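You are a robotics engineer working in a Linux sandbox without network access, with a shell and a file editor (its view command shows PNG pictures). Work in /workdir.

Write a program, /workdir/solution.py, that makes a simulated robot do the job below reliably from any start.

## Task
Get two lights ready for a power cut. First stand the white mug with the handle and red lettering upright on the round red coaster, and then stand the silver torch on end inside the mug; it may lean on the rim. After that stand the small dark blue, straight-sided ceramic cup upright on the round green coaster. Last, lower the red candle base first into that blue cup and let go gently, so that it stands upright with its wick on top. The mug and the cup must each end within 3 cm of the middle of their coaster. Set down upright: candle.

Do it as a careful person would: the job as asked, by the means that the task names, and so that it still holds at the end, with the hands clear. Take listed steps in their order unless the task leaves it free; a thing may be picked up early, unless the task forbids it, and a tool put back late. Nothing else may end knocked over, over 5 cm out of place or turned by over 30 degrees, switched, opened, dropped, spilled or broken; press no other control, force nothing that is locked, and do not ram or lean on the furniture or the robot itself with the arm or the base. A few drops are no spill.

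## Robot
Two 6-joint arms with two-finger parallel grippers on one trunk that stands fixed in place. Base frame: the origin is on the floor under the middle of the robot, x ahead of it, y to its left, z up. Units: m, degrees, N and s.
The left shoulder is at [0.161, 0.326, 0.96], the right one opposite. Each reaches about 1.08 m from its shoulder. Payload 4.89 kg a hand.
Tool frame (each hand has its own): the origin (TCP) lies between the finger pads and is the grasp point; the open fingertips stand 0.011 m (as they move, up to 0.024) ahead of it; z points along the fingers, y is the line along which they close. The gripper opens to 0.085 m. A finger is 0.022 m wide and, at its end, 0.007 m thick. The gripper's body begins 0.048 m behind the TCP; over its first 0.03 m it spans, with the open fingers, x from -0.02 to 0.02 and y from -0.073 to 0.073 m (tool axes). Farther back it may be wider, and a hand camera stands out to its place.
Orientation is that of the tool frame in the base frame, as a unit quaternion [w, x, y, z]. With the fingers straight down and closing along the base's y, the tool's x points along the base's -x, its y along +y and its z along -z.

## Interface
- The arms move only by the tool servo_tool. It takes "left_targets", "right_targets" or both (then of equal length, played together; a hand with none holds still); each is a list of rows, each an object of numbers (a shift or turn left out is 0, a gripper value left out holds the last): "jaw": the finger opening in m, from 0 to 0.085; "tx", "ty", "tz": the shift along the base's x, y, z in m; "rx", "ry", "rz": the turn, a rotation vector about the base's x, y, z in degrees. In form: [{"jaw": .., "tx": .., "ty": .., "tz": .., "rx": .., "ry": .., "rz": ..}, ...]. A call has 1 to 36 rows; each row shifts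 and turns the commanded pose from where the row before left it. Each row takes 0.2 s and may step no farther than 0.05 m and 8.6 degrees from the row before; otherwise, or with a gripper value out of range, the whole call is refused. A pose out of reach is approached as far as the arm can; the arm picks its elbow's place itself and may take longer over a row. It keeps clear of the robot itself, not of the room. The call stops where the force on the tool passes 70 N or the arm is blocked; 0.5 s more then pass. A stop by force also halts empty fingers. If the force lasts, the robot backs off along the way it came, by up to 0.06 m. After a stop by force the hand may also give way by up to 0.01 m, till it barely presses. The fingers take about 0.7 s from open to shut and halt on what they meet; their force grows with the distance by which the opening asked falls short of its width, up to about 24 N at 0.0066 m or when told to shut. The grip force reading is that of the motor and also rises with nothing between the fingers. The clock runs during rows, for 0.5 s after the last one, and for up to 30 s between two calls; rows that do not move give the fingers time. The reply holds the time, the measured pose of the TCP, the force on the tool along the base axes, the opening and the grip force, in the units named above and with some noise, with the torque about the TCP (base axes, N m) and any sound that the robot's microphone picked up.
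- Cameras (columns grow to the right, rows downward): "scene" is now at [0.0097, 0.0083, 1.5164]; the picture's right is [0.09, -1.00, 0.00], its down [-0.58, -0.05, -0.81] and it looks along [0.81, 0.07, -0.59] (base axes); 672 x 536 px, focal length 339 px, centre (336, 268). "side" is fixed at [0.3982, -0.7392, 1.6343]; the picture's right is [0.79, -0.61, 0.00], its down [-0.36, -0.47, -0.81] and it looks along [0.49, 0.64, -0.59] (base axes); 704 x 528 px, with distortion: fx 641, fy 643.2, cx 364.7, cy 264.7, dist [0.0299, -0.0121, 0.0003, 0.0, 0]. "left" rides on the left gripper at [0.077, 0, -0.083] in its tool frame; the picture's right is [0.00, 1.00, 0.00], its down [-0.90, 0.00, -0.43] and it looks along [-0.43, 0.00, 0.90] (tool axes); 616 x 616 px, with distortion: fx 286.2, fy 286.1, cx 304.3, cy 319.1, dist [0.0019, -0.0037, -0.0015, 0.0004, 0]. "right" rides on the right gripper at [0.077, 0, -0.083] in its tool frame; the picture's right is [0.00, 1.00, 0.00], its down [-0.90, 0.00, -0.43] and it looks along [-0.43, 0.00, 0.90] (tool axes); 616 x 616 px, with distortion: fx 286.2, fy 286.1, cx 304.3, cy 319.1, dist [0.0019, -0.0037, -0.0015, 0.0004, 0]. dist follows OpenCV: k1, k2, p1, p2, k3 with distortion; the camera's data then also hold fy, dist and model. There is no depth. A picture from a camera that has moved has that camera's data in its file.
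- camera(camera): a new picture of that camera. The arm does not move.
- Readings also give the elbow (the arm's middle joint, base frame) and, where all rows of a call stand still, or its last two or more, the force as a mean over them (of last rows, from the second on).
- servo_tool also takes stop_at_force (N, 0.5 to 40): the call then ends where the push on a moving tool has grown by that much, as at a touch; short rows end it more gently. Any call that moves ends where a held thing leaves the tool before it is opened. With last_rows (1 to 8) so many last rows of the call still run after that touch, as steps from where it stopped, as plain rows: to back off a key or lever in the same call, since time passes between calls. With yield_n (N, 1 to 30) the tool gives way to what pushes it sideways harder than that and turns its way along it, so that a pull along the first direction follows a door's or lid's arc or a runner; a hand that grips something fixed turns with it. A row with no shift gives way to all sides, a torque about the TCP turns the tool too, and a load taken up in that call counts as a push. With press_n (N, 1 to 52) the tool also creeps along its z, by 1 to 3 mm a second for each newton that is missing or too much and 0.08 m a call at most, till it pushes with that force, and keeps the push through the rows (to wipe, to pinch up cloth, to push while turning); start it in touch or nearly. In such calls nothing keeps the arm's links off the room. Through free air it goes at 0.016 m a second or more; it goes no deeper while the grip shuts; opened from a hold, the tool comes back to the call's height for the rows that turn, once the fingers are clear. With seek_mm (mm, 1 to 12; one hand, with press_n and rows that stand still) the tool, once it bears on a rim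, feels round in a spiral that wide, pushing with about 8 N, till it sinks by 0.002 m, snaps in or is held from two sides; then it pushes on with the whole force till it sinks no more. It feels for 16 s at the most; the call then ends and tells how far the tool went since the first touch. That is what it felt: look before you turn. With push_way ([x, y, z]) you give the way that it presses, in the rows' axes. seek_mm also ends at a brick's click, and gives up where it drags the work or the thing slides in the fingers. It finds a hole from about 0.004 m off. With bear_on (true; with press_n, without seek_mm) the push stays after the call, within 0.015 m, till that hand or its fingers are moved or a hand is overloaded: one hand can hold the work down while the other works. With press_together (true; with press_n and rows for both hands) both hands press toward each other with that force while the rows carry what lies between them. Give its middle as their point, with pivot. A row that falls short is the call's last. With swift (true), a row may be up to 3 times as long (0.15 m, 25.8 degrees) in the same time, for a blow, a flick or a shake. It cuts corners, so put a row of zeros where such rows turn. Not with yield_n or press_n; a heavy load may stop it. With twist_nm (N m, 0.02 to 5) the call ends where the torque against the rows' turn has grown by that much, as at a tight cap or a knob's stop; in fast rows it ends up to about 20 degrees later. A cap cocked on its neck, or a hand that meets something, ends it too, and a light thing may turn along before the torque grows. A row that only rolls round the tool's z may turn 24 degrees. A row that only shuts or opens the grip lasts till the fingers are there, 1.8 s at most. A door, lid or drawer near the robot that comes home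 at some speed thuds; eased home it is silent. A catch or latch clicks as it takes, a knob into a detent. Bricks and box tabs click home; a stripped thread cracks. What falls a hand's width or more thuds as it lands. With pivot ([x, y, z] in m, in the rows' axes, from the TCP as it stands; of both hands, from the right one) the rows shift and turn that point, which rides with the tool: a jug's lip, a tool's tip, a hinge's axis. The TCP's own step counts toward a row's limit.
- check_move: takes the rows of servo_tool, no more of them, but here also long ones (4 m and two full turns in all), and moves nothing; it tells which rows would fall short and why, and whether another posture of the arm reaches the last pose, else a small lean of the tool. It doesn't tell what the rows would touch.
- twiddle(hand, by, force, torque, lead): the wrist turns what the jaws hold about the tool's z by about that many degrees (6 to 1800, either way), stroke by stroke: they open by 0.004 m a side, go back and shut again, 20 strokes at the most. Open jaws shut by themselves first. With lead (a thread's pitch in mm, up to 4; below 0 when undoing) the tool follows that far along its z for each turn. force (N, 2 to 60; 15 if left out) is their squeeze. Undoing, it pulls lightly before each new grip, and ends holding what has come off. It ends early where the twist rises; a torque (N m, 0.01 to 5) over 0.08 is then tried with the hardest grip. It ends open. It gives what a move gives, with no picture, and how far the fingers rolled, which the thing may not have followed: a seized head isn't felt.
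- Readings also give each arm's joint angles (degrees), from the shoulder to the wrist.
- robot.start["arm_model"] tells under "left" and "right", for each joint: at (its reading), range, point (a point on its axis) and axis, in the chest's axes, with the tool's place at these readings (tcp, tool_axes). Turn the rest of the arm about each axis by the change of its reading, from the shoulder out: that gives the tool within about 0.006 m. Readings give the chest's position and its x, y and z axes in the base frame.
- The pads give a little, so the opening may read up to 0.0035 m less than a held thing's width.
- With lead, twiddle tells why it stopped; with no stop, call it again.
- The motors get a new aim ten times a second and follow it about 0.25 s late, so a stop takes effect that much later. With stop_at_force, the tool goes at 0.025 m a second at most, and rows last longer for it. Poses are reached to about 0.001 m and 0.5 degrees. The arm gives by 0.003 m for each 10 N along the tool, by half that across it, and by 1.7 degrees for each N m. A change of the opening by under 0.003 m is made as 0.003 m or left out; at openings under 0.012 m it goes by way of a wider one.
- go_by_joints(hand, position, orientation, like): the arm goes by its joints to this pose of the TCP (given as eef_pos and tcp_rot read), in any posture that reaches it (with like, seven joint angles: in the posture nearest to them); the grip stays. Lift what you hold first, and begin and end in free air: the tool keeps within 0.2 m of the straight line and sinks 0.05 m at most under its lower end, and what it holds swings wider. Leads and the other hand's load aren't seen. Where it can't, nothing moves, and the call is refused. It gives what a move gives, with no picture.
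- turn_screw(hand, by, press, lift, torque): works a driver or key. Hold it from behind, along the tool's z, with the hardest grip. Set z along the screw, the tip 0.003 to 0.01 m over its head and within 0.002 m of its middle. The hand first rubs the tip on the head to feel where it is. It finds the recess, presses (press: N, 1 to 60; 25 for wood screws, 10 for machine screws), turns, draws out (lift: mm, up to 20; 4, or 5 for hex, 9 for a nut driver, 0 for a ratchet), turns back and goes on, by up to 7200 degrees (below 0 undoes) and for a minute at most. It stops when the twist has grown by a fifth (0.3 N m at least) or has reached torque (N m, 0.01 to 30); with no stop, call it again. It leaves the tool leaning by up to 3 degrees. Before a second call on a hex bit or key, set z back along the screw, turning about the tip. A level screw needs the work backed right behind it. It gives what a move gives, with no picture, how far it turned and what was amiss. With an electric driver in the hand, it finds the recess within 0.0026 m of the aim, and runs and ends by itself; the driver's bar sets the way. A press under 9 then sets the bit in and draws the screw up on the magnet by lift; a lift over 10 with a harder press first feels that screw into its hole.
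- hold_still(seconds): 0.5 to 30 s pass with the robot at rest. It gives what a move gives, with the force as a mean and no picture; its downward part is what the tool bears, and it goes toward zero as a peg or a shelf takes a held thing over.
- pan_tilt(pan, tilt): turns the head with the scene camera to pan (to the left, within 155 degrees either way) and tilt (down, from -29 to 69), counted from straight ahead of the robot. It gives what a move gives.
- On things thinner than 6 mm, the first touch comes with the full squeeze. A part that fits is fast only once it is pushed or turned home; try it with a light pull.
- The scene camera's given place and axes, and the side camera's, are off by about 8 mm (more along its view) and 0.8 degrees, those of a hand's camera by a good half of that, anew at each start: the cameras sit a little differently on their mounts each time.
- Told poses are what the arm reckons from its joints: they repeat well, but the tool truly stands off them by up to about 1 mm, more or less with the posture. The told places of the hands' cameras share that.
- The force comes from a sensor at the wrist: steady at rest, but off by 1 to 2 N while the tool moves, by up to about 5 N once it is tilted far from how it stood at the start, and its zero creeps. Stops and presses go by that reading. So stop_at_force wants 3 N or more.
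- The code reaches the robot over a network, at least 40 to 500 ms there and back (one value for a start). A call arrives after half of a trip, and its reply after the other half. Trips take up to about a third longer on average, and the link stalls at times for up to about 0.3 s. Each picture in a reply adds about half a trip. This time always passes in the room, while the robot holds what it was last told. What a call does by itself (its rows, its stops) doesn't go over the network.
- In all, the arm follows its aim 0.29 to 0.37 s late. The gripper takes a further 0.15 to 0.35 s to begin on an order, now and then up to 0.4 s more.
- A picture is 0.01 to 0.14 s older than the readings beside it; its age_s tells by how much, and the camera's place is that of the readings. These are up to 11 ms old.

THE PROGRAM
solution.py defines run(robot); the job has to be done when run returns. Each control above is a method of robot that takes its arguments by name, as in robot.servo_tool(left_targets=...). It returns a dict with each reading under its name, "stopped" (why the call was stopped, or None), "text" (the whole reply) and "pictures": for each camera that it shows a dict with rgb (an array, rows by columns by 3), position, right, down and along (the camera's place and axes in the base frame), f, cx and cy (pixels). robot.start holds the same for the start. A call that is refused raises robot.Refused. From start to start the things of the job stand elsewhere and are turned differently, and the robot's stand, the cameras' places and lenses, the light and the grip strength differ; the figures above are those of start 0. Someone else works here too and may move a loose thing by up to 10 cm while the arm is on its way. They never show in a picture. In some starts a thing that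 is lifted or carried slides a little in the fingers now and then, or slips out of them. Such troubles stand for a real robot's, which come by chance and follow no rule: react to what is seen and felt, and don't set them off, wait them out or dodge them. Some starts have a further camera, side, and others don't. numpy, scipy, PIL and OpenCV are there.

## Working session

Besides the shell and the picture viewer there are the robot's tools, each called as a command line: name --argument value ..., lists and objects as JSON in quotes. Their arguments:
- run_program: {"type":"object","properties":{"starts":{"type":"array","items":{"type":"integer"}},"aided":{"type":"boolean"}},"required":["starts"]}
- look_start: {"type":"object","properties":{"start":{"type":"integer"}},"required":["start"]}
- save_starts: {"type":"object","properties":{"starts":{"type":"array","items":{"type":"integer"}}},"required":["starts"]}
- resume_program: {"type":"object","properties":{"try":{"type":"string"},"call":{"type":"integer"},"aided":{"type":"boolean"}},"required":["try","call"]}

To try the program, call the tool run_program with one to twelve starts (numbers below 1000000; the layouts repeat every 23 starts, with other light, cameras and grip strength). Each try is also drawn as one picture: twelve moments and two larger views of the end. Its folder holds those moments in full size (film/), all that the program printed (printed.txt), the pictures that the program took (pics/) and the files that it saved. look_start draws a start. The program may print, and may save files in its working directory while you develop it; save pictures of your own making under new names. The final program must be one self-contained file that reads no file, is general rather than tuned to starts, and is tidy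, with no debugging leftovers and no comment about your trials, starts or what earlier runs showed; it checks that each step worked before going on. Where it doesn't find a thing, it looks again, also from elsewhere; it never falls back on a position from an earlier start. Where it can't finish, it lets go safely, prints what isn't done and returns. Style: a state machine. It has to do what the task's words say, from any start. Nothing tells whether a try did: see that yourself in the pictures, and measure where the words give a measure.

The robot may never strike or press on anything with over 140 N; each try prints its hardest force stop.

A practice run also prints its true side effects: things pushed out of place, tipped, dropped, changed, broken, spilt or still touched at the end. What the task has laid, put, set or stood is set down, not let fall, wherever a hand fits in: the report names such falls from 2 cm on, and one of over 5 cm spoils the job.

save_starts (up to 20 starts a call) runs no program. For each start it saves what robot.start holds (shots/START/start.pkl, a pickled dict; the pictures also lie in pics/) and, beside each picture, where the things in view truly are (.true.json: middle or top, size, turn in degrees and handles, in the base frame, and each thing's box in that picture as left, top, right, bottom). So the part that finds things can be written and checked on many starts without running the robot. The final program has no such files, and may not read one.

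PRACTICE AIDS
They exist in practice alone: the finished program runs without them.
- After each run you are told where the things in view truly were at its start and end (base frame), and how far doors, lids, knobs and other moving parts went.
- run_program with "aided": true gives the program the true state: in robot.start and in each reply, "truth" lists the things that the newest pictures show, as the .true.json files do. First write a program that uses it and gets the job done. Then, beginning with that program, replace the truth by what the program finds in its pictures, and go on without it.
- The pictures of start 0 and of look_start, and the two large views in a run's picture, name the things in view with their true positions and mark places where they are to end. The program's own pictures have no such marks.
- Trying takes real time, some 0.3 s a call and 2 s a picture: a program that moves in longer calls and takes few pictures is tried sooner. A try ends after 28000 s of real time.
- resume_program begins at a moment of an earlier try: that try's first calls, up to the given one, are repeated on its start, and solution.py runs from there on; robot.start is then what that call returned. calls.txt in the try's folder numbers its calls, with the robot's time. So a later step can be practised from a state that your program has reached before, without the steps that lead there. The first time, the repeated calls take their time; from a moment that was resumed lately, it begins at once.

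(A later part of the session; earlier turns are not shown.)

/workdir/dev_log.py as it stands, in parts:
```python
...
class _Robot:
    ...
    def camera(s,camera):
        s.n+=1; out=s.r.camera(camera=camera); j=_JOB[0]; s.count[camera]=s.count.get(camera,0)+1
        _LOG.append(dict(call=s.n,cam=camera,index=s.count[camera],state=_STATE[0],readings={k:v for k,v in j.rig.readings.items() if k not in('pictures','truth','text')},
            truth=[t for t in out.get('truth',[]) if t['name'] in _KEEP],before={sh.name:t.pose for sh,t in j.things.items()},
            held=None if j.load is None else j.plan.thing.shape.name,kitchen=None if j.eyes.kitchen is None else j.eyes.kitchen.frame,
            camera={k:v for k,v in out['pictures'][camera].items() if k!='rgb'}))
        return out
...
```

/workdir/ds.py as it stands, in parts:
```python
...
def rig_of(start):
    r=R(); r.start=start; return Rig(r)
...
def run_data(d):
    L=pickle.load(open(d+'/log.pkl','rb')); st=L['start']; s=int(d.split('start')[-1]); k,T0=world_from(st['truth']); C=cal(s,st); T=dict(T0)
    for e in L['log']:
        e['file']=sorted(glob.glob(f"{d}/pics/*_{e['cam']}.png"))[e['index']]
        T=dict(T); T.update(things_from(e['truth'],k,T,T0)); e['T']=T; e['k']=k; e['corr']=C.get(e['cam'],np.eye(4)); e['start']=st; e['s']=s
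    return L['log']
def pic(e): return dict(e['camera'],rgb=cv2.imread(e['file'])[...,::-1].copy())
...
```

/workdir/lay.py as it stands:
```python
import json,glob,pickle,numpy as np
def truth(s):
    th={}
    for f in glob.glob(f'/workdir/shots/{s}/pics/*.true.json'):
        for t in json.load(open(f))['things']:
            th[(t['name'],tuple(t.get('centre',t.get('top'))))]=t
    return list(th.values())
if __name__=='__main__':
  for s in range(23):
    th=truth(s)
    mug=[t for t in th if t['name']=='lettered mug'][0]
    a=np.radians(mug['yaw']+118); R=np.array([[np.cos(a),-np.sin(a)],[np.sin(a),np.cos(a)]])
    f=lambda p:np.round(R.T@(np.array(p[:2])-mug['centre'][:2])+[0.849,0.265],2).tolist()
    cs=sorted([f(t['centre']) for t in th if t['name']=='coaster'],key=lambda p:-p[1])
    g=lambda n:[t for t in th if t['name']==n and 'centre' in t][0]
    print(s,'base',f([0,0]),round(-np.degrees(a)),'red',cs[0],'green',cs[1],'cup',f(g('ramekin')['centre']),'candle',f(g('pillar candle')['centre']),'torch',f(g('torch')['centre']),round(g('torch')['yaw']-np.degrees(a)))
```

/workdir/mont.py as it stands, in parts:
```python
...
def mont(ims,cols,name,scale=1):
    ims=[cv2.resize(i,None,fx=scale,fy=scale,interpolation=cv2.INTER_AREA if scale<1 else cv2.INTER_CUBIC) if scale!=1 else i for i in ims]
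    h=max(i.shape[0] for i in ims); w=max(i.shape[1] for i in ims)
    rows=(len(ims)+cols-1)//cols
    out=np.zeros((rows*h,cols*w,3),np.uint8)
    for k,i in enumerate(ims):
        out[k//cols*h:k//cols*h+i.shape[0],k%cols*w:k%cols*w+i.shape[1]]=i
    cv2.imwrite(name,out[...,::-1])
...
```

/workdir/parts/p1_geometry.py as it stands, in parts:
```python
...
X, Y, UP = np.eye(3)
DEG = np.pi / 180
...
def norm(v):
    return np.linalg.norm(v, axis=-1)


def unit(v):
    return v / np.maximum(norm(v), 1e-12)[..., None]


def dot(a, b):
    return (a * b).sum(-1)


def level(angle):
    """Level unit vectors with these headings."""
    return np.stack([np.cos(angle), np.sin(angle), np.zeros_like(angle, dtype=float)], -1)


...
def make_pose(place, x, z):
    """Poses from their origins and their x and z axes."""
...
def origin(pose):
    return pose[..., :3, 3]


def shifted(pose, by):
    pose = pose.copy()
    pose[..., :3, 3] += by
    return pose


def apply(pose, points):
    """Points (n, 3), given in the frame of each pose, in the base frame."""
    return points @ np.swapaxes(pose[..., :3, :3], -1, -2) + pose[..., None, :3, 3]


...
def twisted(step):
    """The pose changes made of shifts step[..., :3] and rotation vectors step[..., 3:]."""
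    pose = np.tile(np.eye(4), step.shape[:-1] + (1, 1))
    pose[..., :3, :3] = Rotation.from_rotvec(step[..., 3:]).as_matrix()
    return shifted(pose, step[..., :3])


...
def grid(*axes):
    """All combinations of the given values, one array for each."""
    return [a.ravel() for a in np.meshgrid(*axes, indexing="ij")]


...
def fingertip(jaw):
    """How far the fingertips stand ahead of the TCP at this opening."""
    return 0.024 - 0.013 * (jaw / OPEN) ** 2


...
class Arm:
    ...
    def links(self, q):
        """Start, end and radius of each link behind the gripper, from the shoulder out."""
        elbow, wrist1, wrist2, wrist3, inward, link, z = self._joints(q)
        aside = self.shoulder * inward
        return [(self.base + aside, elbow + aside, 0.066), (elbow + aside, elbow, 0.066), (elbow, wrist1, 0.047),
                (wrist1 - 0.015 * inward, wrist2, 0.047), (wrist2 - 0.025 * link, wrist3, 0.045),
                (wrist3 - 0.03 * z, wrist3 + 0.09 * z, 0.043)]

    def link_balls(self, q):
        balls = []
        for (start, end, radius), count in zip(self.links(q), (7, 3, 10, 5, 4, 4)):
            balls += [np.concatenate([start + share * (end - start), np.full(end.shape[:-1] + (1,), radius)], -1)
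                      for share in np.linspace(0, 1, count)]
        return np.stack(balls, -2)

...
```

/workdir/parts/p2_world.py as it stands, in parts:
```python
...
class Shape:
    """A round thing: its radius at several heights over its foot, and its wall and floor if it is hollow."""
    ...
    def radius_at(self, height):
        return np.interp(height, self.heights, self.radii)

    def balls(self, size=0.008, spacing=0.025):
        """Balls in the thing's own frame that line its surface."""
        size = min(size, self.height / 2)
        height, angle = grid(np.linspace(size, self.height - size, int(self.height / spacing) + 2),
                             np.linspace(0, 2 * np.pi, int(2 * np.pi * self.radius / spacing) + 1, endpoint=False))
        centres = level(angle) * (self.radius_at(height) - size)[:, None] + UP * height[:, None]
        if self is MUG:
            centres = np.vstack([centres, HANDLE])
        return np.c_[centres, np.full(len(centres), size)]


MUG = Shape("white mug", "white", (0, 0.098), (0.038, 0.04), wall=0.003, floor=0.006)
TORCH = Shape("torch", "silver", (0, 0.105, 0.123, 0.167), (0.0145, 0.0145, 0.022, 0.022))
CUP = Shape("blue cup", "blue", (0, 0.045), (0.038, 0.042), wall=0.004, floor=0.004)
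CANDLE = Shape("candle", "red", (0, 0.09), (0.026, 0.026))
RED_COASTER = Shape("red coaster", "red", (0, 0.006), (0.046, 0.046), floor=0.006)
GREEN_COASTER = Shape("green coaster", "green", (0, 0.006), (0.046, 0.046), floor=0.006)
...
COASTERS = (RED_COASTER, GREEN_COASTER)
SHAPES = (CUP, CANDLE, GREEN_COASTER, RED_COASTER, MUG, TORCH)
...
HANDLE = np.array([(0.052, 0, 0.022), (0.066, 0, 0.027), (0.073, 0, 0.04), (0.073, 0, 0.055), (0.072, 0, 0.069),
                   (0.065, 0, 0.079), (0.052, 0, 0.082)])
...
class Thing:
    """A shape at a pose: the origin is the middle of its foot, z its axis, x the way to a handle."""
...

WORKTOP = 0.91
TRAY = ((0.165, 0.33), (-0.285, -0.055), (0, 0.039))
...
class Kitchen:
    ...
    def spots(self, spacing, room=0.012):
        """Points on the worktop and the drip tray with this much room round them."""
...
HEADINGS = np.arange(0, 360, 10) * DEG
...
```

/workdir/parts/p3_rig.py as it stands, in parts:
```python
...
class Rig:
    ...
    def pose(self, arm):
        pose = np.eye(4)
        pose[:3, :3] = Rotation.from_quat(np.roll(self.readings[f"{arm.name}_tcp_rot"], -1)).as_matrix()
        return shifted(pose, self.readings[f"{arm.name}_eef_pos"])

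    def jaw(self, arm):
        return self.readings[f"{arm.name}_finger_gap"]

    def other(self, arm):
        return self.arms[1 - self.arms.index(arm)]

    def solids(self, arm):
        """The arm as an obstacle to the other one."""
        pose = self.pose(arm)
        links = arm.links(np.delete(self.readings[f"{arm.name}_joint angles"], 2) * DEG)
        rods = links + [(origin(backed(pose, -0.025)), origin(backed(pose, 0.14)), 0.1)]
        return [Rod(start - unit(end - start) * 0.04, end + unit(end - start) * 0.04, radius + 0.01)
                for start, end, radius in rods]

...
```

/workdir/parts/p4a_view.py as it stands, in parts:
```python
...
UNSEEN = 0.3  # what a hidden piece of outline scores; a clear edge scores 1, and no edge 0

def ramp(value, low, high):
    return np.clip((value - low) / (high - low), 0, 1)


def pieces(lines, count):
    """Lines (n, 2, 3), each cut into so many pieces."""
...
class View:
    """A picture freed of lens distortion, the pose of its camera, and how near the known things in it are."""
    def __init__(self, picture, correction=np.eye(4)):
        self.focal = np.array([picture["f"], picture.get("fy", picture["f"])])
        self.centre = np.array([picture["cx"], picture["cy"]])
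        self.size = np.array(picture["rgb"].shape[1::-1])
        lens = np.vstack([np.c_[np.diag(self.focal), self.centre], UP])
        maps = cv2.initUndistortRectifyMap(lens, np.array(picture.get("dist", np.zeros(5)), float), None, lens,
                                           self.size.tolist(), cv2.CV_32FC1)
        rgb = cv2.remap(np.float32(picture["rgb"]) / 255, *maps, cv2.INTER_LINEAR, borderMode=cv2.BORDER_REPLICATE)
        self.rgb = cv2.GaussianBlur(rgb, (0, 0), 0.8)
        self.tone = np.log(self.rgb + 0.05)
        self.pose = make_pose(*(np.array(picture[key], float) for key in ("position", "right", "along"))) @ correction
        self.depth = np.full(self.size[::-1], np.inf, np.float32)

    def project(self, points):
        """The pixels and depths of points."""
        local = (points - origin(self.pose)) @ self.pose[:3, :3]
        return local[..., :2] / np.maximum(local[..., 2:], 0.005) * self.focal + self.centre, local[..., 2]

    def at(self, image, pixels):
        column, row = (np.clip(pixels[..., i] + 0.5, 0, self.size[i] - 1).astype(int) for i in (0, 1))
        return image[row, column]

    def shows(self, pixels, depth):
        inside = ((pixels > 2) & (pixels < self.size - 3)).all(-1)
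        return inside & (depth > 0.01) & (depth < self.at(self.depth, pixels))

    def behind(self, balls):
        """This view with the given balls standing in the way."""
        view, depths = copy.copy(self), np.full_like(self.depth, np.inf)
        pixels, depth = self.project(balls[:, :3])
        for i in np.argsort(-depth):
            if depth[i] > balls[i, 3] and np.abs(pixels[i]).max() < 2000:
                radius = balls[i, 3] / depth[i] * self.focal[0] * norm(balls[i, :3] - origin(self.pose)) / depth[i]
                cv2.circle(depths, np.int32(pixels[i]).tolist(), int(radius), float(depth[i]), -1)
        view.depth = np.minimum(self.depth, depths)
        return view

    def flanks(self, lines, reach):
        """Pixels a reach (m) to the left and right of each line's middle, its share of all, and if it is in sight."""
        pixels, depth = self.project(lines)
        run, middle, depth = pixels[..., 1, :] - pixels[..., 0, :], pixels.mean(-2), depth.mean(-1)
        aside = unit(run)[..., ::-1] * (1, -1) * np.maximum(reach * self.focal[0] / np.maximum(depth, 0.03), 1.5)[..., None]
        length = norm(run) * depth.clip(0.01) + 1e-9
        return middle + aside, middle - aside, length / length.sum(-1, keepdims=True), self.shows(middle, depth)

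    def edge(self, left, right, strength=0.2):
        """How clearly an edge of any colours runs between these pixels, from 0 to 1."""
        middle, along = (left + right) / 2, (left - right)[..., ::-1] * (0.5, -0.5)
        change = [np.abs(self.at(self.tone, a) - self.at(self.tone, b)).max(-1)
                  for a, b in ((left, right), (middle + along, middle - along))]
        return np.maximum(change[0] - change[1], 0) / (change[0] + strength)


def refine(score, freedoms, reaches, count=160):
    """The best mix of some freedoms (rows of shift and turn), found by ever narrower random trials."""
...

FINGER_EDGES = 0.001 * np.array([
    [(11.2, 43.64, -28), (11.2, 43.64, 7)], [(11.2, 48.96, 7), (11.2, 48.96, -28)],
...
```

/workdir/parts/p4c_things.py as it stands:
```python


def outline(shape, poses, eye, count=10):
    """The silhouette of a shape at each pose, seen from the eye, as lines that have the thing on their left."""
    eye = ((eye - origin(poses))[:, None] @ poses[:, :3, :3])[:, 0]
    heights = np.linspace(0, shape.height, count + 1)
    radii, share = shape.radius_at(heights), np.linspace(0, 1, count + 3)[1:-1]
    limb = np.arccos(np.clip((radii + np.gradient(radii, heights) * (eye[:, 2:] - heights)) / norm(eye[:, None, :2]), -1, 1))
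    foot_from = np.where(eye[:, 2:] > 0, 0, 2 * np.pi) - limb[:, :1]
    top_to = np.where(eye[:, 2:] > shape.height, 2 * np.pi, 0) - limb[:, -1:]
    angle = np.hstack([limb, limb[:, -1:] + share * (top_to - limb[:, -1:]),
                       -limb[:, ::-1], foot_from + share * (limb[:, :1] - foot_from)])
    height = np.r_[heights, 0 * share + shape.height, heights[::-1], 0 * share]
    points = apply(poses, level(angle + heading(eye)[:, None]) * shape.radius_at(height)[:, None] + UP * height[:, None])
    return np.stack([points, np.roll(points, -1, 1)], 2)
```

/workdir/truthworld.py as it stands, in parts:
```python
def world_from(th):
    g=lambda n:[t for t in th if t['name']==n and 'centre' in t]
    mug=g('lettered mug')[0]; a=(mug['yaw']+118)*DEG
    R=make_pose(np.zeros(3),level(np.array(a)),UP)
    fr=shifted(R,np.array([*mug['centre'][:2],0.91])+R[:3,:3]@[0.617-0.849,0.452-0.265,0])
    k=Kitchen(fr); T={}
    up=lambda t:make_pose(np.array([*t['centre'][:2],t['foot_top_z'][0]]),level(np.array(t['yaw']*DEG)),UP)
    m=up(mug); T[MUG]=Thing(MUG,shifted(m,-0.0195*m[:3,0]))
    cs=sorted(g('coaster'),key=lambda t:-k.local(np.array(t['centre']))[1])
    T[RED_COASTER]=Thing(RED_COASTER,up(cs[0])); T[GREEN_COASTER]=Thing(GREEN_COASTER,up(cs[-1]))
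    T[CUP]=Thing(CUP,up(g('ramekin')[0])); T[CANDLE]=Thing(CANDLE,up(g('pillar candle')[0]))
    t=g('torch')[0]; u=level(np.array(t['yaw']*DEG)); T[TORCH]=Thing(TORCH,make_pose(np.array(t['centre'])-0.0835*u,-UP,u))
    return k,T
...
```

View /workdir/view/a.png

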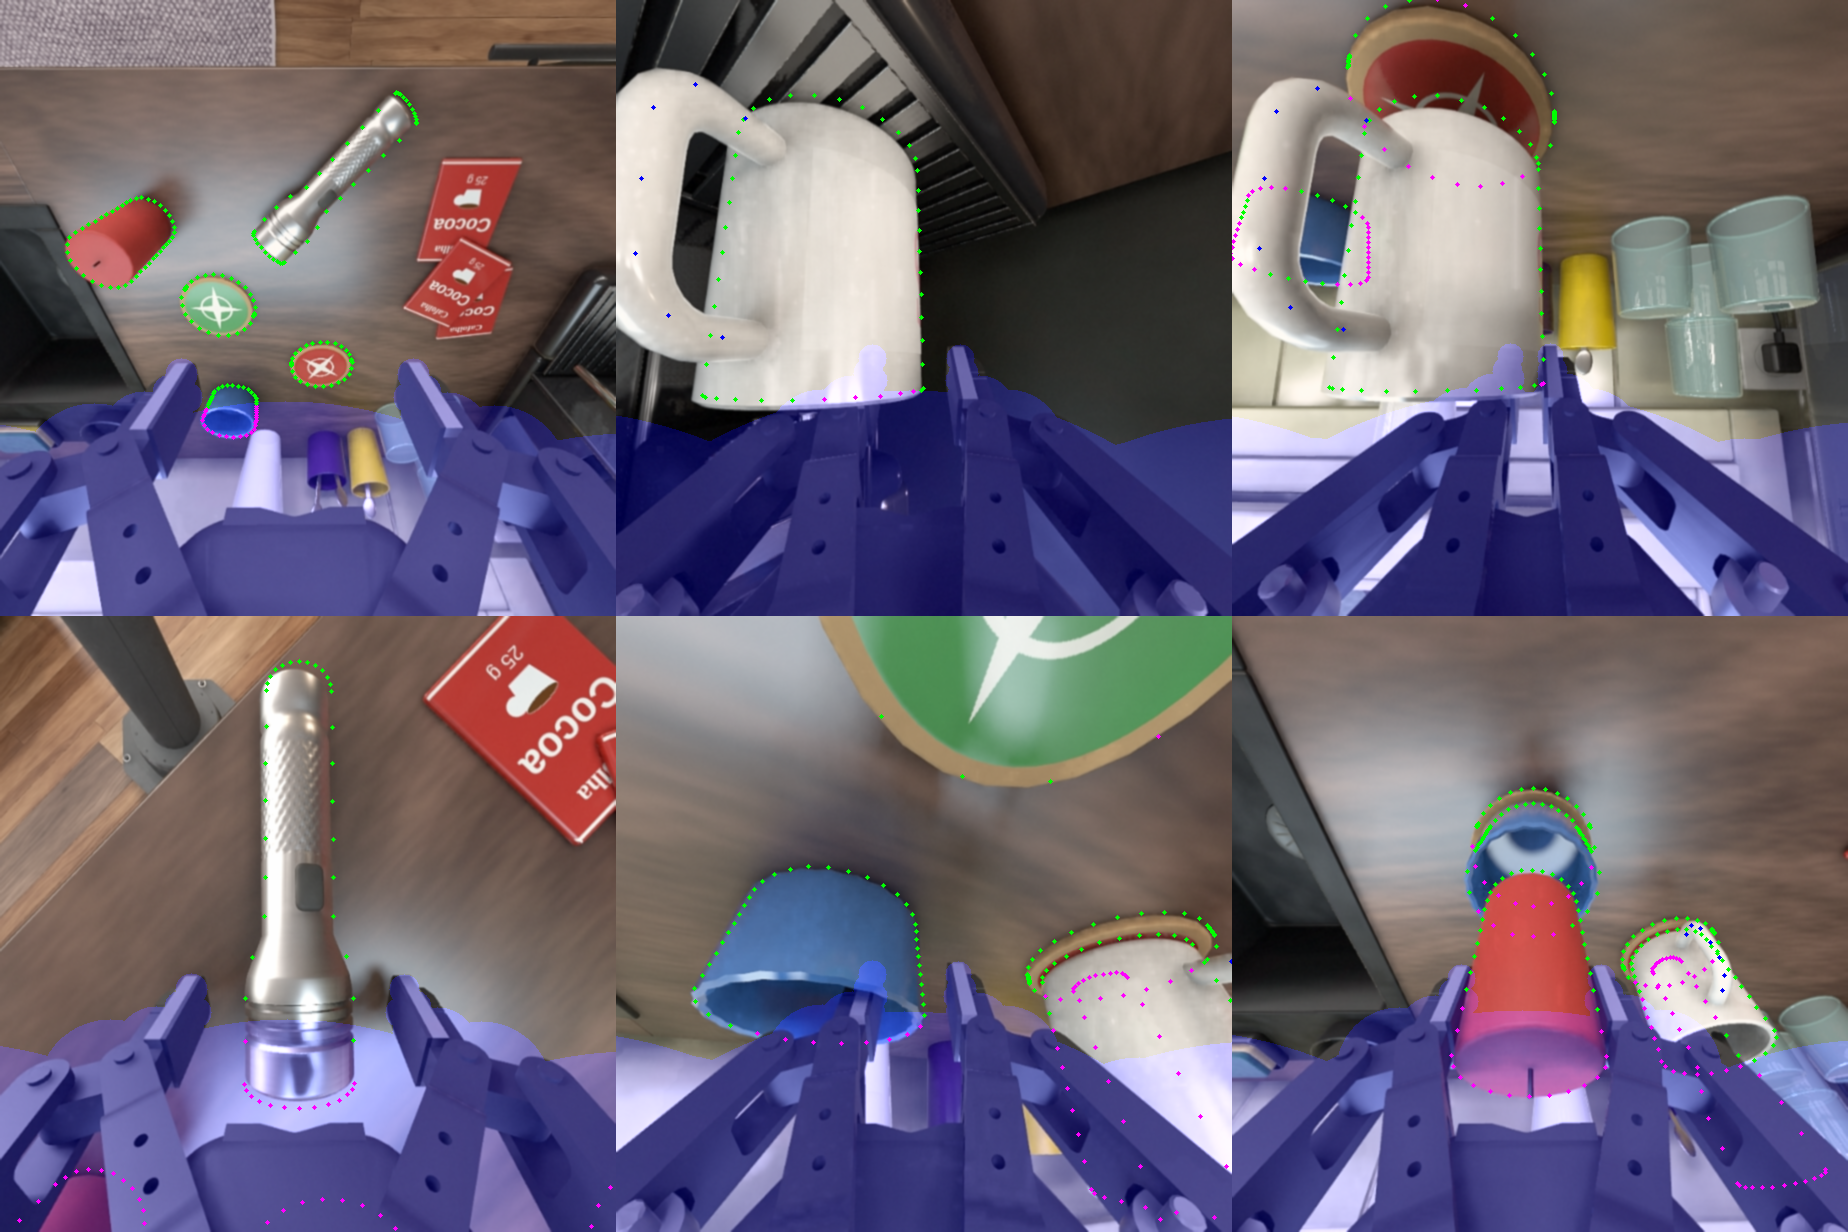

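```bash
cd /workdir && python - <<'E'
s=open('/workdir/parts/p4a_view.py').read()
old=s[s.index("    def behind(self, balls):"):s.index("    def flanks(")]
new='''    def behind(self, blocks):
        """This view with some convex blocks (n, 8 corners, 3) standing in the way."""
        view, depths = copy.copy(self), np.full_like(self.depth, np.inf)
        pixels, depth = self.project(np.reshape(blocks, (-1, 8, 3)))
        for i in np.argsort(-depth.mean(1)):
            if depth[i].max() > 0.02:
                cv2.fillConvexPoly(depths, cv2.convexHull(np.int32(pixels[i].clip(-2e4, 2e4))), float(depth[i].mean()))
        view.depth = np.minimum(self.depth, depths)
        return view

'''
s=s.replace(old,new)
s=s.replace('''FINGER_EDGES = 0.001''','''def hand_blocks(jaw):
    """Blocks in the tool frame that hide about what the gripper hides from its own camera."""
    tip, half = fingertip(jaw), jaw / 2
    pad = [(half, tip), (half + 0.007, tip), (half + 0.007, tip - 0.039), (half, tip - 0.039)]
    link = [(half + 0.008, tip - 0.022), (half + 0.02, tip - 0.04), (half / 2 + 0.056, -0.062), (half, tip - 0.05)]
    knuckle = [(half, tip - 0.05), (half / 2 + 0.056, -0.062), (0.07, -0.085), (0.008, -0.075)]
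    palm = [(0, -0.05), (0.016, -0.05), (0.035, -0.085), (0, -0.085)]
    return np.array([[(x, side * y, z) for x in (-0.0115, 0.0115) for y, z in part]
                     for part in (pad, link, knuckle, palm) for side in (-1, 1)]).reshape(-1, 3)


def robot_blocks(rig):
    corners = 0.8 * np.c_[(*grid(*[(-1, 1)] * 3),)]
    for arm in rig.arms:
        balls = arm.link_balls(rig.joints(arm))
        yield from balls[:, None, :3] + balls[:, None, 3:] * corners
        yield from apply(rig.pose(arm), hand_blocks(rig.jaw(arm))).reshape(-1, 8, 3)


FINGER_EDGES = 0.001''')
open('/workdir/parts/p4a_view.py','w').write(s)
s=open('/workdir/parts/p3_rig.py').read()
s=s.replace('''    def other(self, arm):''','''    def joints(self, arm):
        return np.delete(self.readings[f"{arm.name}_joint angles"], 2) * DEG

    def other(self, arm):''').replace('''        links = arm.links(np.delete(self.readings[f"{arm.name}_joint angles"], 2) * DEG)
        rods = links + [''','''        rods = arm.links(self.joints(arm)) + [''')
open('/workdir/parts/p3_rig.py','w').write(s)
s=open('/workdir/parts/p2_world.py').read()
s=s.replace('''    def balls(self, size=0.008, spacing=0.025):''','''    def balls(self, size=0.008, spacing=0.025):''')
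open('/workdir/parts/p2_world.py','w').write(s)
E
cat >> parts/p4c_things.py <<'E'


def staves(thing):
    """Blocks that make up the wall of a thing, and the ends of a solid one."""
    shape = thing.shape
    height, angle = grid(np.arange(5), np.arange(16))
    up, round_, inner = grid((0, 1), (0, 1), (0, 1))
    height, angle = (height[:, None] + up) * shape.height / 5, (angle[:, None] + round_) * np.pi / 8
    radius = shape.radius_at(height) - inner * (shape.wall or shape.radius_at(height))
    blocks = list(apply(thing.pose, level(angle) * radius[..., None] + UP * height[..., None]))
    if shape is MUG:
        corners = 0.007 * np.c_[round_ * 2 - 1, inner * 2 - 1, up * 2 - 1]
        blocks += list(apply(thing.pose, HANDLE[:, None] + corners))
    return blocks
E
cat > t_ov.py <<'E'
exec(open('ds.py').read())
def view_of(e):
    rig=rig_of(e['start']); rig.readings=e['readings']
    return View(pic(e),e['corr']).behind(list(robot_blocks(rig)))
def cover(T,but): return [b for sh,t in T.items() if sh is not but and sh not in COASTERS for b in staves(t)]
def draw(v,T,im,col=(0,255,0),k=1,hid=(255,0,255)):
    for sh,t in T.items():
        w=v.behind(cover(T,sh)); L=outline(sh,t.pose[None],origin(v.pose))[0]; l,r,_,seen=w.flanks(L,0.002)
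        for q,ok in zip(v.project(L[:,0])[0],seen):
            if np.abs(q).max()<2000 and (ok or hid): cv2.circle(im,np.int32((q+.5)*k).tolist(),2,col if ok else hid,-1)
        if sh is MUG:
            for q in v.project(apply(t.pose,HANDLE))[0]: cv2.circle(im,np.int32((q+.5)*k).tolist(),3,col,1)
if __name__=='__main__':
    L=run_data(sys.argv[1]); ims=[]
    for i in sys.argv[2:]:
        e=L[int(i)-1]; v=view_of(e); im=(255*v.rgb**0.7).astype(np.uint8); im[np.isfinite(v.depth),2]=np.minimum(im[np.isfinite(v.depth),2].astype(int)+70,255); draw(v,e['T'],im); ims.append(im[280:])
    mont(ims,3,'view/a.png',0.8)
E
python t_ov.py runs/008_start24 1 6 14 15 20 30
```

```text
(no output)
```

View /workdir/view/a.png

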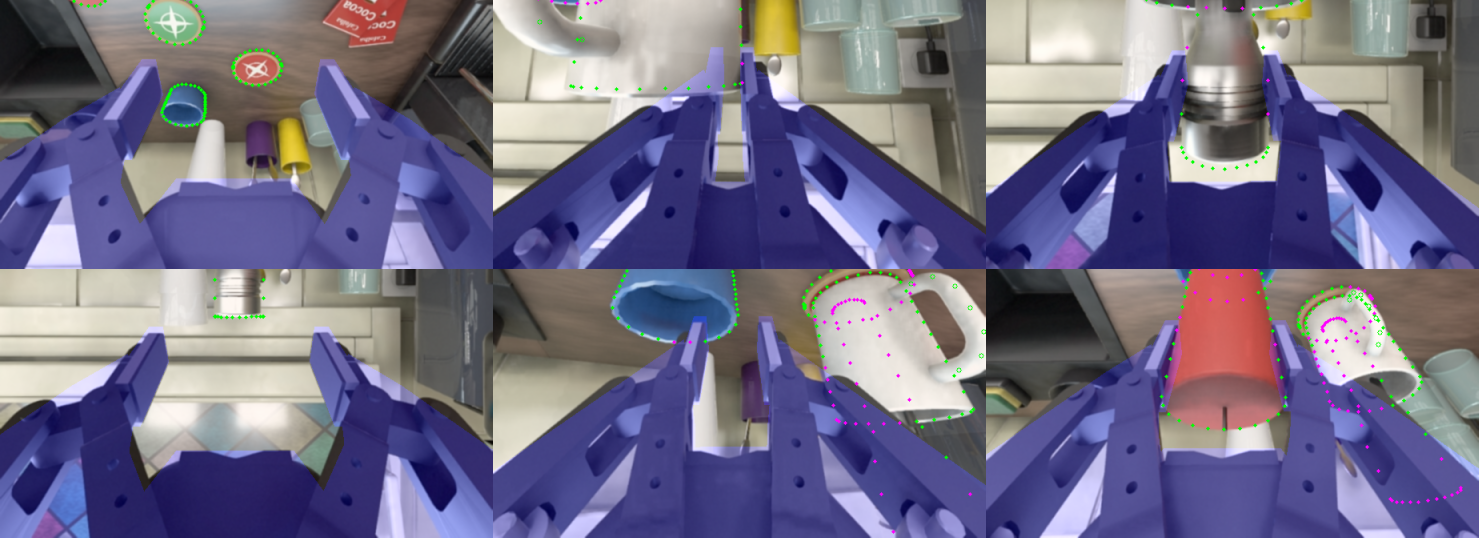

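```bash
cd /workdir && sed -i 's/(half \/ 2 + 0.056, -0.062)/(half \/ 2 + 0.058, -0.057)/g; s/(half, tip - 0.05)\]/(half - 0.002, tip - 0.05)]/; s/\[(half, tip - 0.05),/[(half - 0.002, tip - 0.05),/' parts/p4a_view.py && cat > t_shape.py <<'E'
exec(open('t_ov.py').read().split("if __name__")[0])
from scipy.optimize import minimize
ALL=[e for d in RUNS for e in run_data(d)]
def gather(sh,n=50,near=0.25):
    out=[]
    for e in ALL:
        t=e['T'][sh]; names=[x['name'] for x in e['truth']]
        cam=np.array(e['camera']['position']); d=t.middle-cam
        if e['held']==sh.name or norm(d)>near or unit(d)@np.array(e['camera']['along'])<0.75: continue
        if sh is TORCH and not t.lies: continue
        if sh is not TORCH and t.lean>1*DEG: continue
        out.append(e)
    out=[out[i] for i in np.random.default_rng(0).permutation(len(out))[:n]]; V=[]
    for e in out:
        v=view_of(e).behind(cover(e['T'],sh)); v.rgb=None; v.tone=v.tone.astype(np.float16); v.depth=v.depth.astype(np.float16); V.append((v,e['T'][sh].pose))
    return V
def fit(sh,p0,make,sd):
    V=gather(sh); rng=np.random.default_rng(0); mean=np.array(p0,float); sd=np.array(sd,float)
    def sc(p,reach):
        s,off=make(p/1000); o=0
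        for v,P in V:
            l,r,w,seen=v.flanks(outline(s,(P@off)[None],origin(v.pose),20)[0],reach); o+=(w*seen*v.edge(l,r)).sum()
        return o/len(V)
    print(sh.name,len(V),'start %.3f'%sc(mean,0.001))
    for reach in (3,2.5,2,2,1.5,1.5,1,1,1,1):
        T=mean+sd*rng.normal(size=(60,len(mean))); S=np.array([sc(t,reach/1000) for t in T]); b=T[np.argsort(-S)[:10]]
        sd=np.sqrt(0.3*sd**2+0.7*((b-mean)**2).mean(0)); mean=b.mean(0)
    print('  ',mean,'%.3f'%sc(mean,0.001))
tw=lambda *a:twisted(np.array(a,float))
if sys.argv[1]=='0':
    fit(MUG,[35,38,39,41,98,0,0,0],lambda p:(Shape('','',(0,0.02,0.08,p[4]),tuple(p[:4])),tw(*p[5:8],0,0,0)),[2]*8)
    fit(CUP,[38,40,42,45,0],lambda p:(Shape('','',(0,0.022,p[3]),tuple(p[:3])),tw(0,0,p[4],0,0,0)),[1.5]*5)
    fit(CANDLE,[26,26,90,0],lambda p:(Shape('','',(0,p[2]),tuple(p[:2])),tw(0,0,p[3],0,0,0)),[1.5]*4)
else:
    fit(TORCH,[13.5,13.5,21,105,123,163,2,0],lambda p:(Shape('','',(0,p[3],p[4],p[5]),(p[0],p[1],p[2],p[2])),tw(p[7],0,p[6],0,0,0)),[1,1,1,4,4,2,2,1])
    fit(GREEN_COASTER,[39,6],lambda p:(Shape('','',(0,0.0001),(p[0],p[0])),tw(0,0,p[1],0,0,0)),[1,1])
E
python t_shape.py 0 > /tmp/a.txt 2>&1 & python t_shape.py 1 > /tmp/b.txt 2>&1; wait; cat /tmp/a.txt /tmp/b.txt
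```

```text
white mug 50 start 0.358
   [36.48 39.49 40.6  41.27 98.32  0.08  0.63  1.03] 0.442
blue cup 50 start 0.398
   [38.93 39.79 41.79 44.74  2.22] 0.415
candle 50 start 0.453
   [25.3  25.67 88.2   2.78] 0.505
torch 46 start 0.448
   [ 13.27  13.89  21.71 105.45 124.12 162.11   2.59  -0.41] 0.459
green coaster 50 start 0.218
   [39.91  7.73] 0.250
```

```bash
cd /workdir && cat > t_glob.py <<'E'
exec(open('t_shape.py').read().split("def fit(")[0])
for t in shot_truth(0):
    if t['name'] in ('lettered mug','torch','ramekin','pillar candle','coaster') and 'centre' in t: print(t['name'],np.array(t['size'])*1000,np.array(t['centre'][2])*1000,np.array(t['foot_top_z'])*1000)
C=np.array([origin(c[0]) for v in _CAL.values() for c in v.values()])*1000; print(len(C),C.mean(0),C.std(0))
S={CUP:Shape('','',(0,.045),(.039,.0418)),CANDLE:Shape('','',(0,.09),(.0255,.0255)),MUG:Shape('','',(0,.02,.098),(.0365,.0395,.041)),GREEN_COASTER:Shape('','',(0.0059,.006),(.04,.04))}
V=[(sh,v,P) for sh in (CUP,CANDLE,MUG) for v,P in gather(sh,35,0.4)]
def sc(p,reach):
    o=0; c=twisted(p[:6]/1000)
    for sh,v,P in V:
        w=copy.copy(v); w.pose=v.pose@c
        l,r,wt,seen=w.flanks(outline(S[sh],shifted(P,UP*p[6]/1000)[None],origin(w.pose),16)[0],reach); o+=(wt*seen*w.edge(l,r)).sum()
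    return o/len(V)
rng=np.random.default_rng(0); mean=np.zeros(7); cov=np.diag([1,1,1.5,3,3,2,1.])**2; print(sc(mean,0.001))
for reach in (2,2,1.5,1.5,1,1,1,1,1,1):
    T=rng.multivariate_normal(mean,cov,70); s=np.array([sc(t,reach/1000) for t in T]); b=T[np.argsort(-s)[:12]]
    cov=0.3*cov+0.7*(b-mean).T@(b-mean)/12; mean=b.mean(0)
print(mean,sc(mean,0.001))
E
python t_glob.py
```

```text
lettered mug [119.  80.  98.] 998.0 [ 949. 1047.]
coaster [92. 92.  6.] 913.0 [910. 916.]
torch [167.  44.  44.] 932.0 [910. 954.]
ramekin [84. 84. 45.] 933.0 [910. 955.]
coaster [92. 92.  6.] 913.0 [910. 916.]
pillar candle [52. 52. 90.] 955.0 [ 910. 1000.]
80 [0.33 0.04 0.71] [2.22 3.17 6.45]
0.3950980329803043
[ 0.66 -0.38  0.11  0.8  -1.03 -0.63  1.1 ] 0.4315882107298974
```

```bash
cd /workdir && python - <<'E'
s=open('/workdir/parts/p2_world.py').read()
s=s.replace('(0, 0.098), (0.038, 0.04)','(0, 0.02, 0.098), (0.036, 0.0393, 0.041)')
s=s.replace('(0, 0.105, 0.123, 0.167), (0.0145, 0.0145, 0.022, 0.022)','(0, 0.106, 0.125, 0.164), (0.0135, 0.014, 0.022, 0.022)')
s=s.replace('(0, 0.045), (0.038, 0.042)','(0, 0.045), (0.0385, 0.042)').replace('(0, 0.09), (0.026, 0.026)','(0, 0.09), (0.0255, 0.0255)').replace('WORKTOP = 0.91','WORKTOP = 0.911')
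open('/workdir/parts/p2_world.py','w').write(s)
E
sed -i 's/0\.0835/0.082/g' truthworld.py t_plan.py
cat > t_col.py <<'E'
exec(open('t_shape.py').read().split("def gather(")[0])
D={sh:([],[]) for sh in SHAPES}
for e in ALL[::2]:
    v=view_of(e)
    for sh,t in e['T'].items():
        if norm(t.middle-origin(v.pose))>0.5: continue
        s=Shape('','',(0.0059,.006),(.04,.04)) if sh in COASTERS else sh
        w=v.behind(cover(e['T'],sh)); L=outline(s,t.pose[None],origin(v.pose))[0]; l,r,wt,seen=w.flanks(L,0.004); seen&=wt>0.005
        if sh in COASTERS and any(norm(o.foot-t.foot)<0.02 for o in e['T'].values() if o is not t): continue
        D[sh][0].append(v.at(v.rgb,l[seen])); D[sh][1].append(v.at(v.rgb,r[seen]))
pickle.dump({sh.name:[np.vstack(x) for x in d] for sh,d in D.items()},open('col.pkl','wb'))
im=np.full((2*450,3*600,3),90,np.uint8)
for i,(sh,d) in enumerate(D.items()):
    x0,y0=i%3*600+300,i//3*450+225
    for j in (1,0):
        c=np.vstack(d[j]); t=np.log(c+0.03); a=t[:,0]-t[:,1]; b=t[:,2]-t[:,1]
        if sh in (MUG,TORCH): a,b=(t[:,0]-t[:,2])*2,t[:,1]+1
        for p,q in zip(a,b): cv2.circle(im,(int(x0+p*160),int(y0-q*160)),1,(0,0,0) if j else (255,255,0),-1)
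    cv2.putText(im,sh.name,(x0-280,y0-200),0,0.7,(255,255,255),2)
    for k in np.arange(-1,1.6,0.5): cv2.line(im,(int(x0+k*160),y0-200),(int(x0+k*160),y0+200),(130,130,255) if k==0 else (120,120,120)); cv2.line(im,(x0-250,int(y0-k*160)),(x0+280,int(y0-k*160)),(130,130,255) if k==0 else (120,120,120))
cv2.imwrite('view/a.png',cv2.resize(im[...,::-1],None,fx=0.8,fy=0.8,interpolation=cv2.INTER_AREA))
E
python t_col.py
```

```text
(no output)
```

View /workdir/view/a.png

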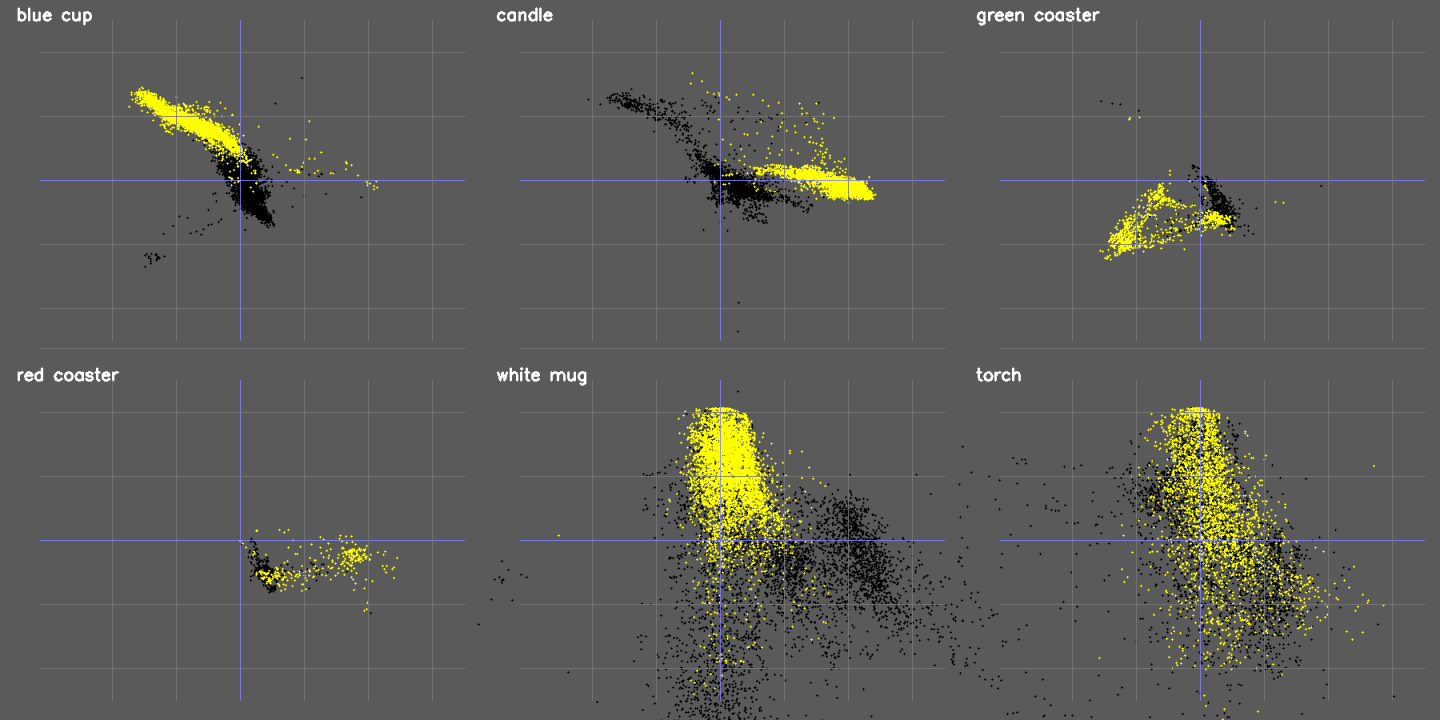

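```bash
cd /workdir && python - <<'E'
s=open('/workdir/parts/p4a_view.py').read()
s=s.replace('''        self.rgb = cv2.GaussianBlur(rgb, (0, 0), 0.8)
        self.tone = np.log(self.rgb + 0.05)
''','''        self.tone = np.log(cv2.GaussianBlur(rgb, (0, 0), 0.8) + 0.04)
        red, blue = self.tone[..., 0] - self.tone[..., 1], self.tone[..., 2] - self.tone[..., 1]
        pale = self.tone[..., 1] - np.abs(red) - np.abs(blue)
        self.tints = {"red": (red - np.abs(blue) - 0.2) / 0.3, "green": (-np.maximum(red, blue) - 0.02) / 0.1,
                      "blue": (np.minimum(blue, 0.2 - red) - 0.14) / 0.18, "white": (pale + 1.4) / 0.6,
                      "silver": (pale + 1.9) / 0.9}
''')
s=s.replace('''def ramp(value, low, high):
    return np.clip((value - low) / (high - low), 0, 1)


''','')
s=s.replace('''    def edge(self''','''    def has(self, colour, pixels):
        """How surely these pixels have the colour, from 0 to 1."""
        return self.at(self.tints[colour], pixels).clip(0, 1)

    def edge(self''')
open('/workdir/parts/p4a_view.py','w').write(s)
s=open('/workdir/parts/p4c_things.py').read()
s=s[:s.index('def staves')]+'''def staves(thing):
    """Blocks that make up a thing: the wall of a hollow one, or all of a solid one."""
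    shape = thing.shape
    height, angle = grid(np.arange(5), np.arange(16))
    higher, onward, inner = grid((0, 1), (0, 1), (0, 1))
    height, angle = (height[:, None] + higher) * shape.height / 5, (angle[:, None] + onward) * np.pi / 8
    radius = shape.radius_at(height) - inner * (shape.wall or shape.radius_at(height))
    return list(apply(thing.pose, level(angle) * radius[..., None] + UP * height[..., None]))


def judge(view, shape, poses, reach, count=10):
    """For each pose, how clearly the shape's outline shows where it is in sight, and what share of it is."""
    lines = outline(FACE if shape in COASTERS else shape, poses, origin(view.pose), count)
    inside, outside, share, seen = view.flanks(lines, reach)
    if shape in (MUG, TORCH):
        height = dot(lines[:, :, 0] - origin(poses)[:, None], poses[:, None, :3, 2]).clip(0.02, shape.height - 0.02)
        core = origin(poses)[:, None] + height[..., None] * poses[:, None, :3, 2]
        core = view.project(core + (lines[:, :, 0] - core) * (0.6 if shape is MUG else 0.2))[0]
        clear = view.edge(inside, outside) * view.has(shape.colour, core) * 1.5
    else:
        step = view.at(view.tints[shape.colour], inside) - view.at(view.tints[shape.colour], outside)
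        clear = step / (np.abs(step) + 0.5) * view.has(shape.colour, inside) * 1.25
    in_sight = (share * seen).sum(-1)
    return (share * seen * clear).sum(-1) / (in_sight + 1e-6), in_sight


def evidence(clear, in_sight):
    return (clear - UNSEEN) * in_sight


@dataclass
class Sighting:
    pose: np.ndarray
    clear: float
    in_sight: float

    @property
    def evidence(self):
        return evidence(self.clear, self.in_sight)


def fit(view, shape, pose, freedoms, frame=None):
    """Move a pose onto the picture, within freedoms given in a frame (else in base axes, about its middle)."""
    frame = make_pose(Thing(shape, pose).middle, X, UP) if frame is None else frame
    local = np.linalg.inv(frame) @ pose

    def score(changes, reach):
        return evidence(*judge(view, shape, frame @ changes @ local, reach))

    pose = frame @ refine(score, freedoms, np.geomspace(0.006, 0.0012, 7), 40 * len(freedoms)) @ local
    return Sighting(pose, *np.ravel(judge(view, shape, pose[None], 0.002)))


def seek(view, shape, poses, freedoms, frame=None, tries=3):
    """Fit the most promising ones of many poses."""
    core = apply(poses, np.linspace(0.2, 0.8, 4)[:, None] * (UP * shape.height + (shape in COASTERS) * 0.045 * X))
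    pixels, depth = view.project(core)
    seen = view.shows(pixels, depth)
    poses = poses[(view.has(shape.colour, pixels) * seen).sum(-1) > 0.3 * seen.sum(-1)]
    scores = np.concatenate([[]] + [evidence(*judge(view, shape, poses[i:i + 4000], 0.007, 4))
                                    for i in range(0, len(poses), 4000)])
    poses = poses[np.argsort(-scores)[:300]]
    found = []
    while len(poses) and len(found) < tries:
        best = poses[evidence(*judge(view, shape, poses, 0.006)).argmax()]
        found.append(fit(view, shape, best, freedoms, frame))
        poses = poses[norm(origin(poses) - origin(best)) + 0.05 * norm(poses[:, :3, 2] - best[:3, 2]) > 0.025]
    return found


def standing(shape, places, axis=UP):
    """Poses of a shape with its lower end at these places."""
    return make_pose(places - axis * shape.height * (axis[..., 2:] < 0), unit(np.cross(Y, axis)), axis)


def lying(shape, places, headings):
    """Poses of a shape on its side with its middle over these places."""
    low, high = shape.radius_at(shape.height * np.array([0.1, 0.76]))
    axis = unit(level(headings) + UP * (high - low) / (0.66 * shape.height))
    middle = places + UP * (low + 0.6 * (high - low))
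    return make_pose(middle - axis * shape.height / 2, level(headings + np.pi / 2), axis)


FACE = Shape("coloured face of a coaster", "", (0.006, 0.0061), (0.04, 0.04))
STANDS = np.eye(6)[:2] * 0.005
LIES = np.eye(6)[[0, 1, 5]] * [[0.005], [0.005], [0.06]]
LEANS = np.eye(6)[[0, 1, 3, 4]] * [[0.004], [0.004], [0.05], [0.05]]
HELD = np.diag([0.004, 0.003, 0.004, 0.03, 0.06, 0.03])
'''
s=s.replace("heights = np.linspace(0, shape.height, count + 1)","heights = np.linspace(shape.heights[0], shape.height, count + 1)").replace("np.r_[heights, 0 * share + shape.height, heights[::-1], 0 * share]","np.r_[heights, 0 * share + heights[-1], heights[::-1], 0 * share + heights[0]]").replace("np.where(eye[:, 2:] > 0, 0, 2 * np.pi)","np.where(eye[:, 2:] > heights[0], 0, 2 * np.pi)")
open('/workdir/parts/p4c_things.py','w').write(s)
E
sed -i 's/v\.rgb\*\*0\.7/(np.exp(v.tone)-0.04).clip(0,1)**0.7/' t_ov.py
cat > t_det.py <<'E'
# per picture and shape: tracked fit from truth, and best global false positive
exec(open('t_ov.py').read().split("if __name__")[0])
part=int(sys.argv[1]); OUT=[]
for d in RUNS[part::2]:
    L=run_data(d)
    for n,e in enumerate(L):
        v=view_of(e); k=e['k']; glob_=e['state'] in('search','inspect') or n%4==0
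        for sh,t in e['T'].items():
            w=v.behind(cover(e['T'],sh)); dist=norm(t.middle-origin(v.pose)); held=e['held']==sh.name
            inmug=sh is TORCH and not t.lies and not held
            rig=rig_of(e['start']); rig.readings=e['readings']; tool=rig.pose([a for a in rig.arms if a.name==e['cam']][0])
            P=shifted(t.pose,np.array([0.003,-0.002,0.001]))
            f=fit(w,sh,P,HELD,tool) if held else fit(w,sh,P,LEANS if inmug else LIES if t.lies else STANDS)
            r=dict(run=d,n=n+1,state=e['state'],shape=sh.name,dist=dist,held=held,inmug=inmug,clear=f.clear,seen=f.in_sight,err=norm(Thing(sh,f.pose).middle-t.middle),ang=np.arccos(min(1,f.pose[:3,2]@t.axis))/DEG,fp=[])
            if glob_:
                sp=k.spots(0.011); sp=sp[norm(sp-origin(v.pose))<0.6]; t0=time.time()
                F=[('st',x) for x in seek(w,sh,standing(sh,sp),STANDS)]
                if sh not in COASTERS:
                    i,h=grid(np.arange(len(sp)),HEADINGS); F+=[('ly',x) for x in seek(w,sh,lying(sh,sp[i],h),LIES)]
                r['fp']=[(a,x.clear,x.in_sight,norm(Thing(sh,x.pose).middle-t.middle),x.pose[:3,2]@t.axis,x.pose) for a,x in F]; r['time']=time.time()-t0
            OUT.append(r)
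pickle.dump(OUT,open(f'det{part}.pkl','wb'))
E
time (python t_det.py 0 & python t_det.py 1; wait)
```

```text
real	2m4.602s
user	3m44.031s
sys	0m2.821s
```

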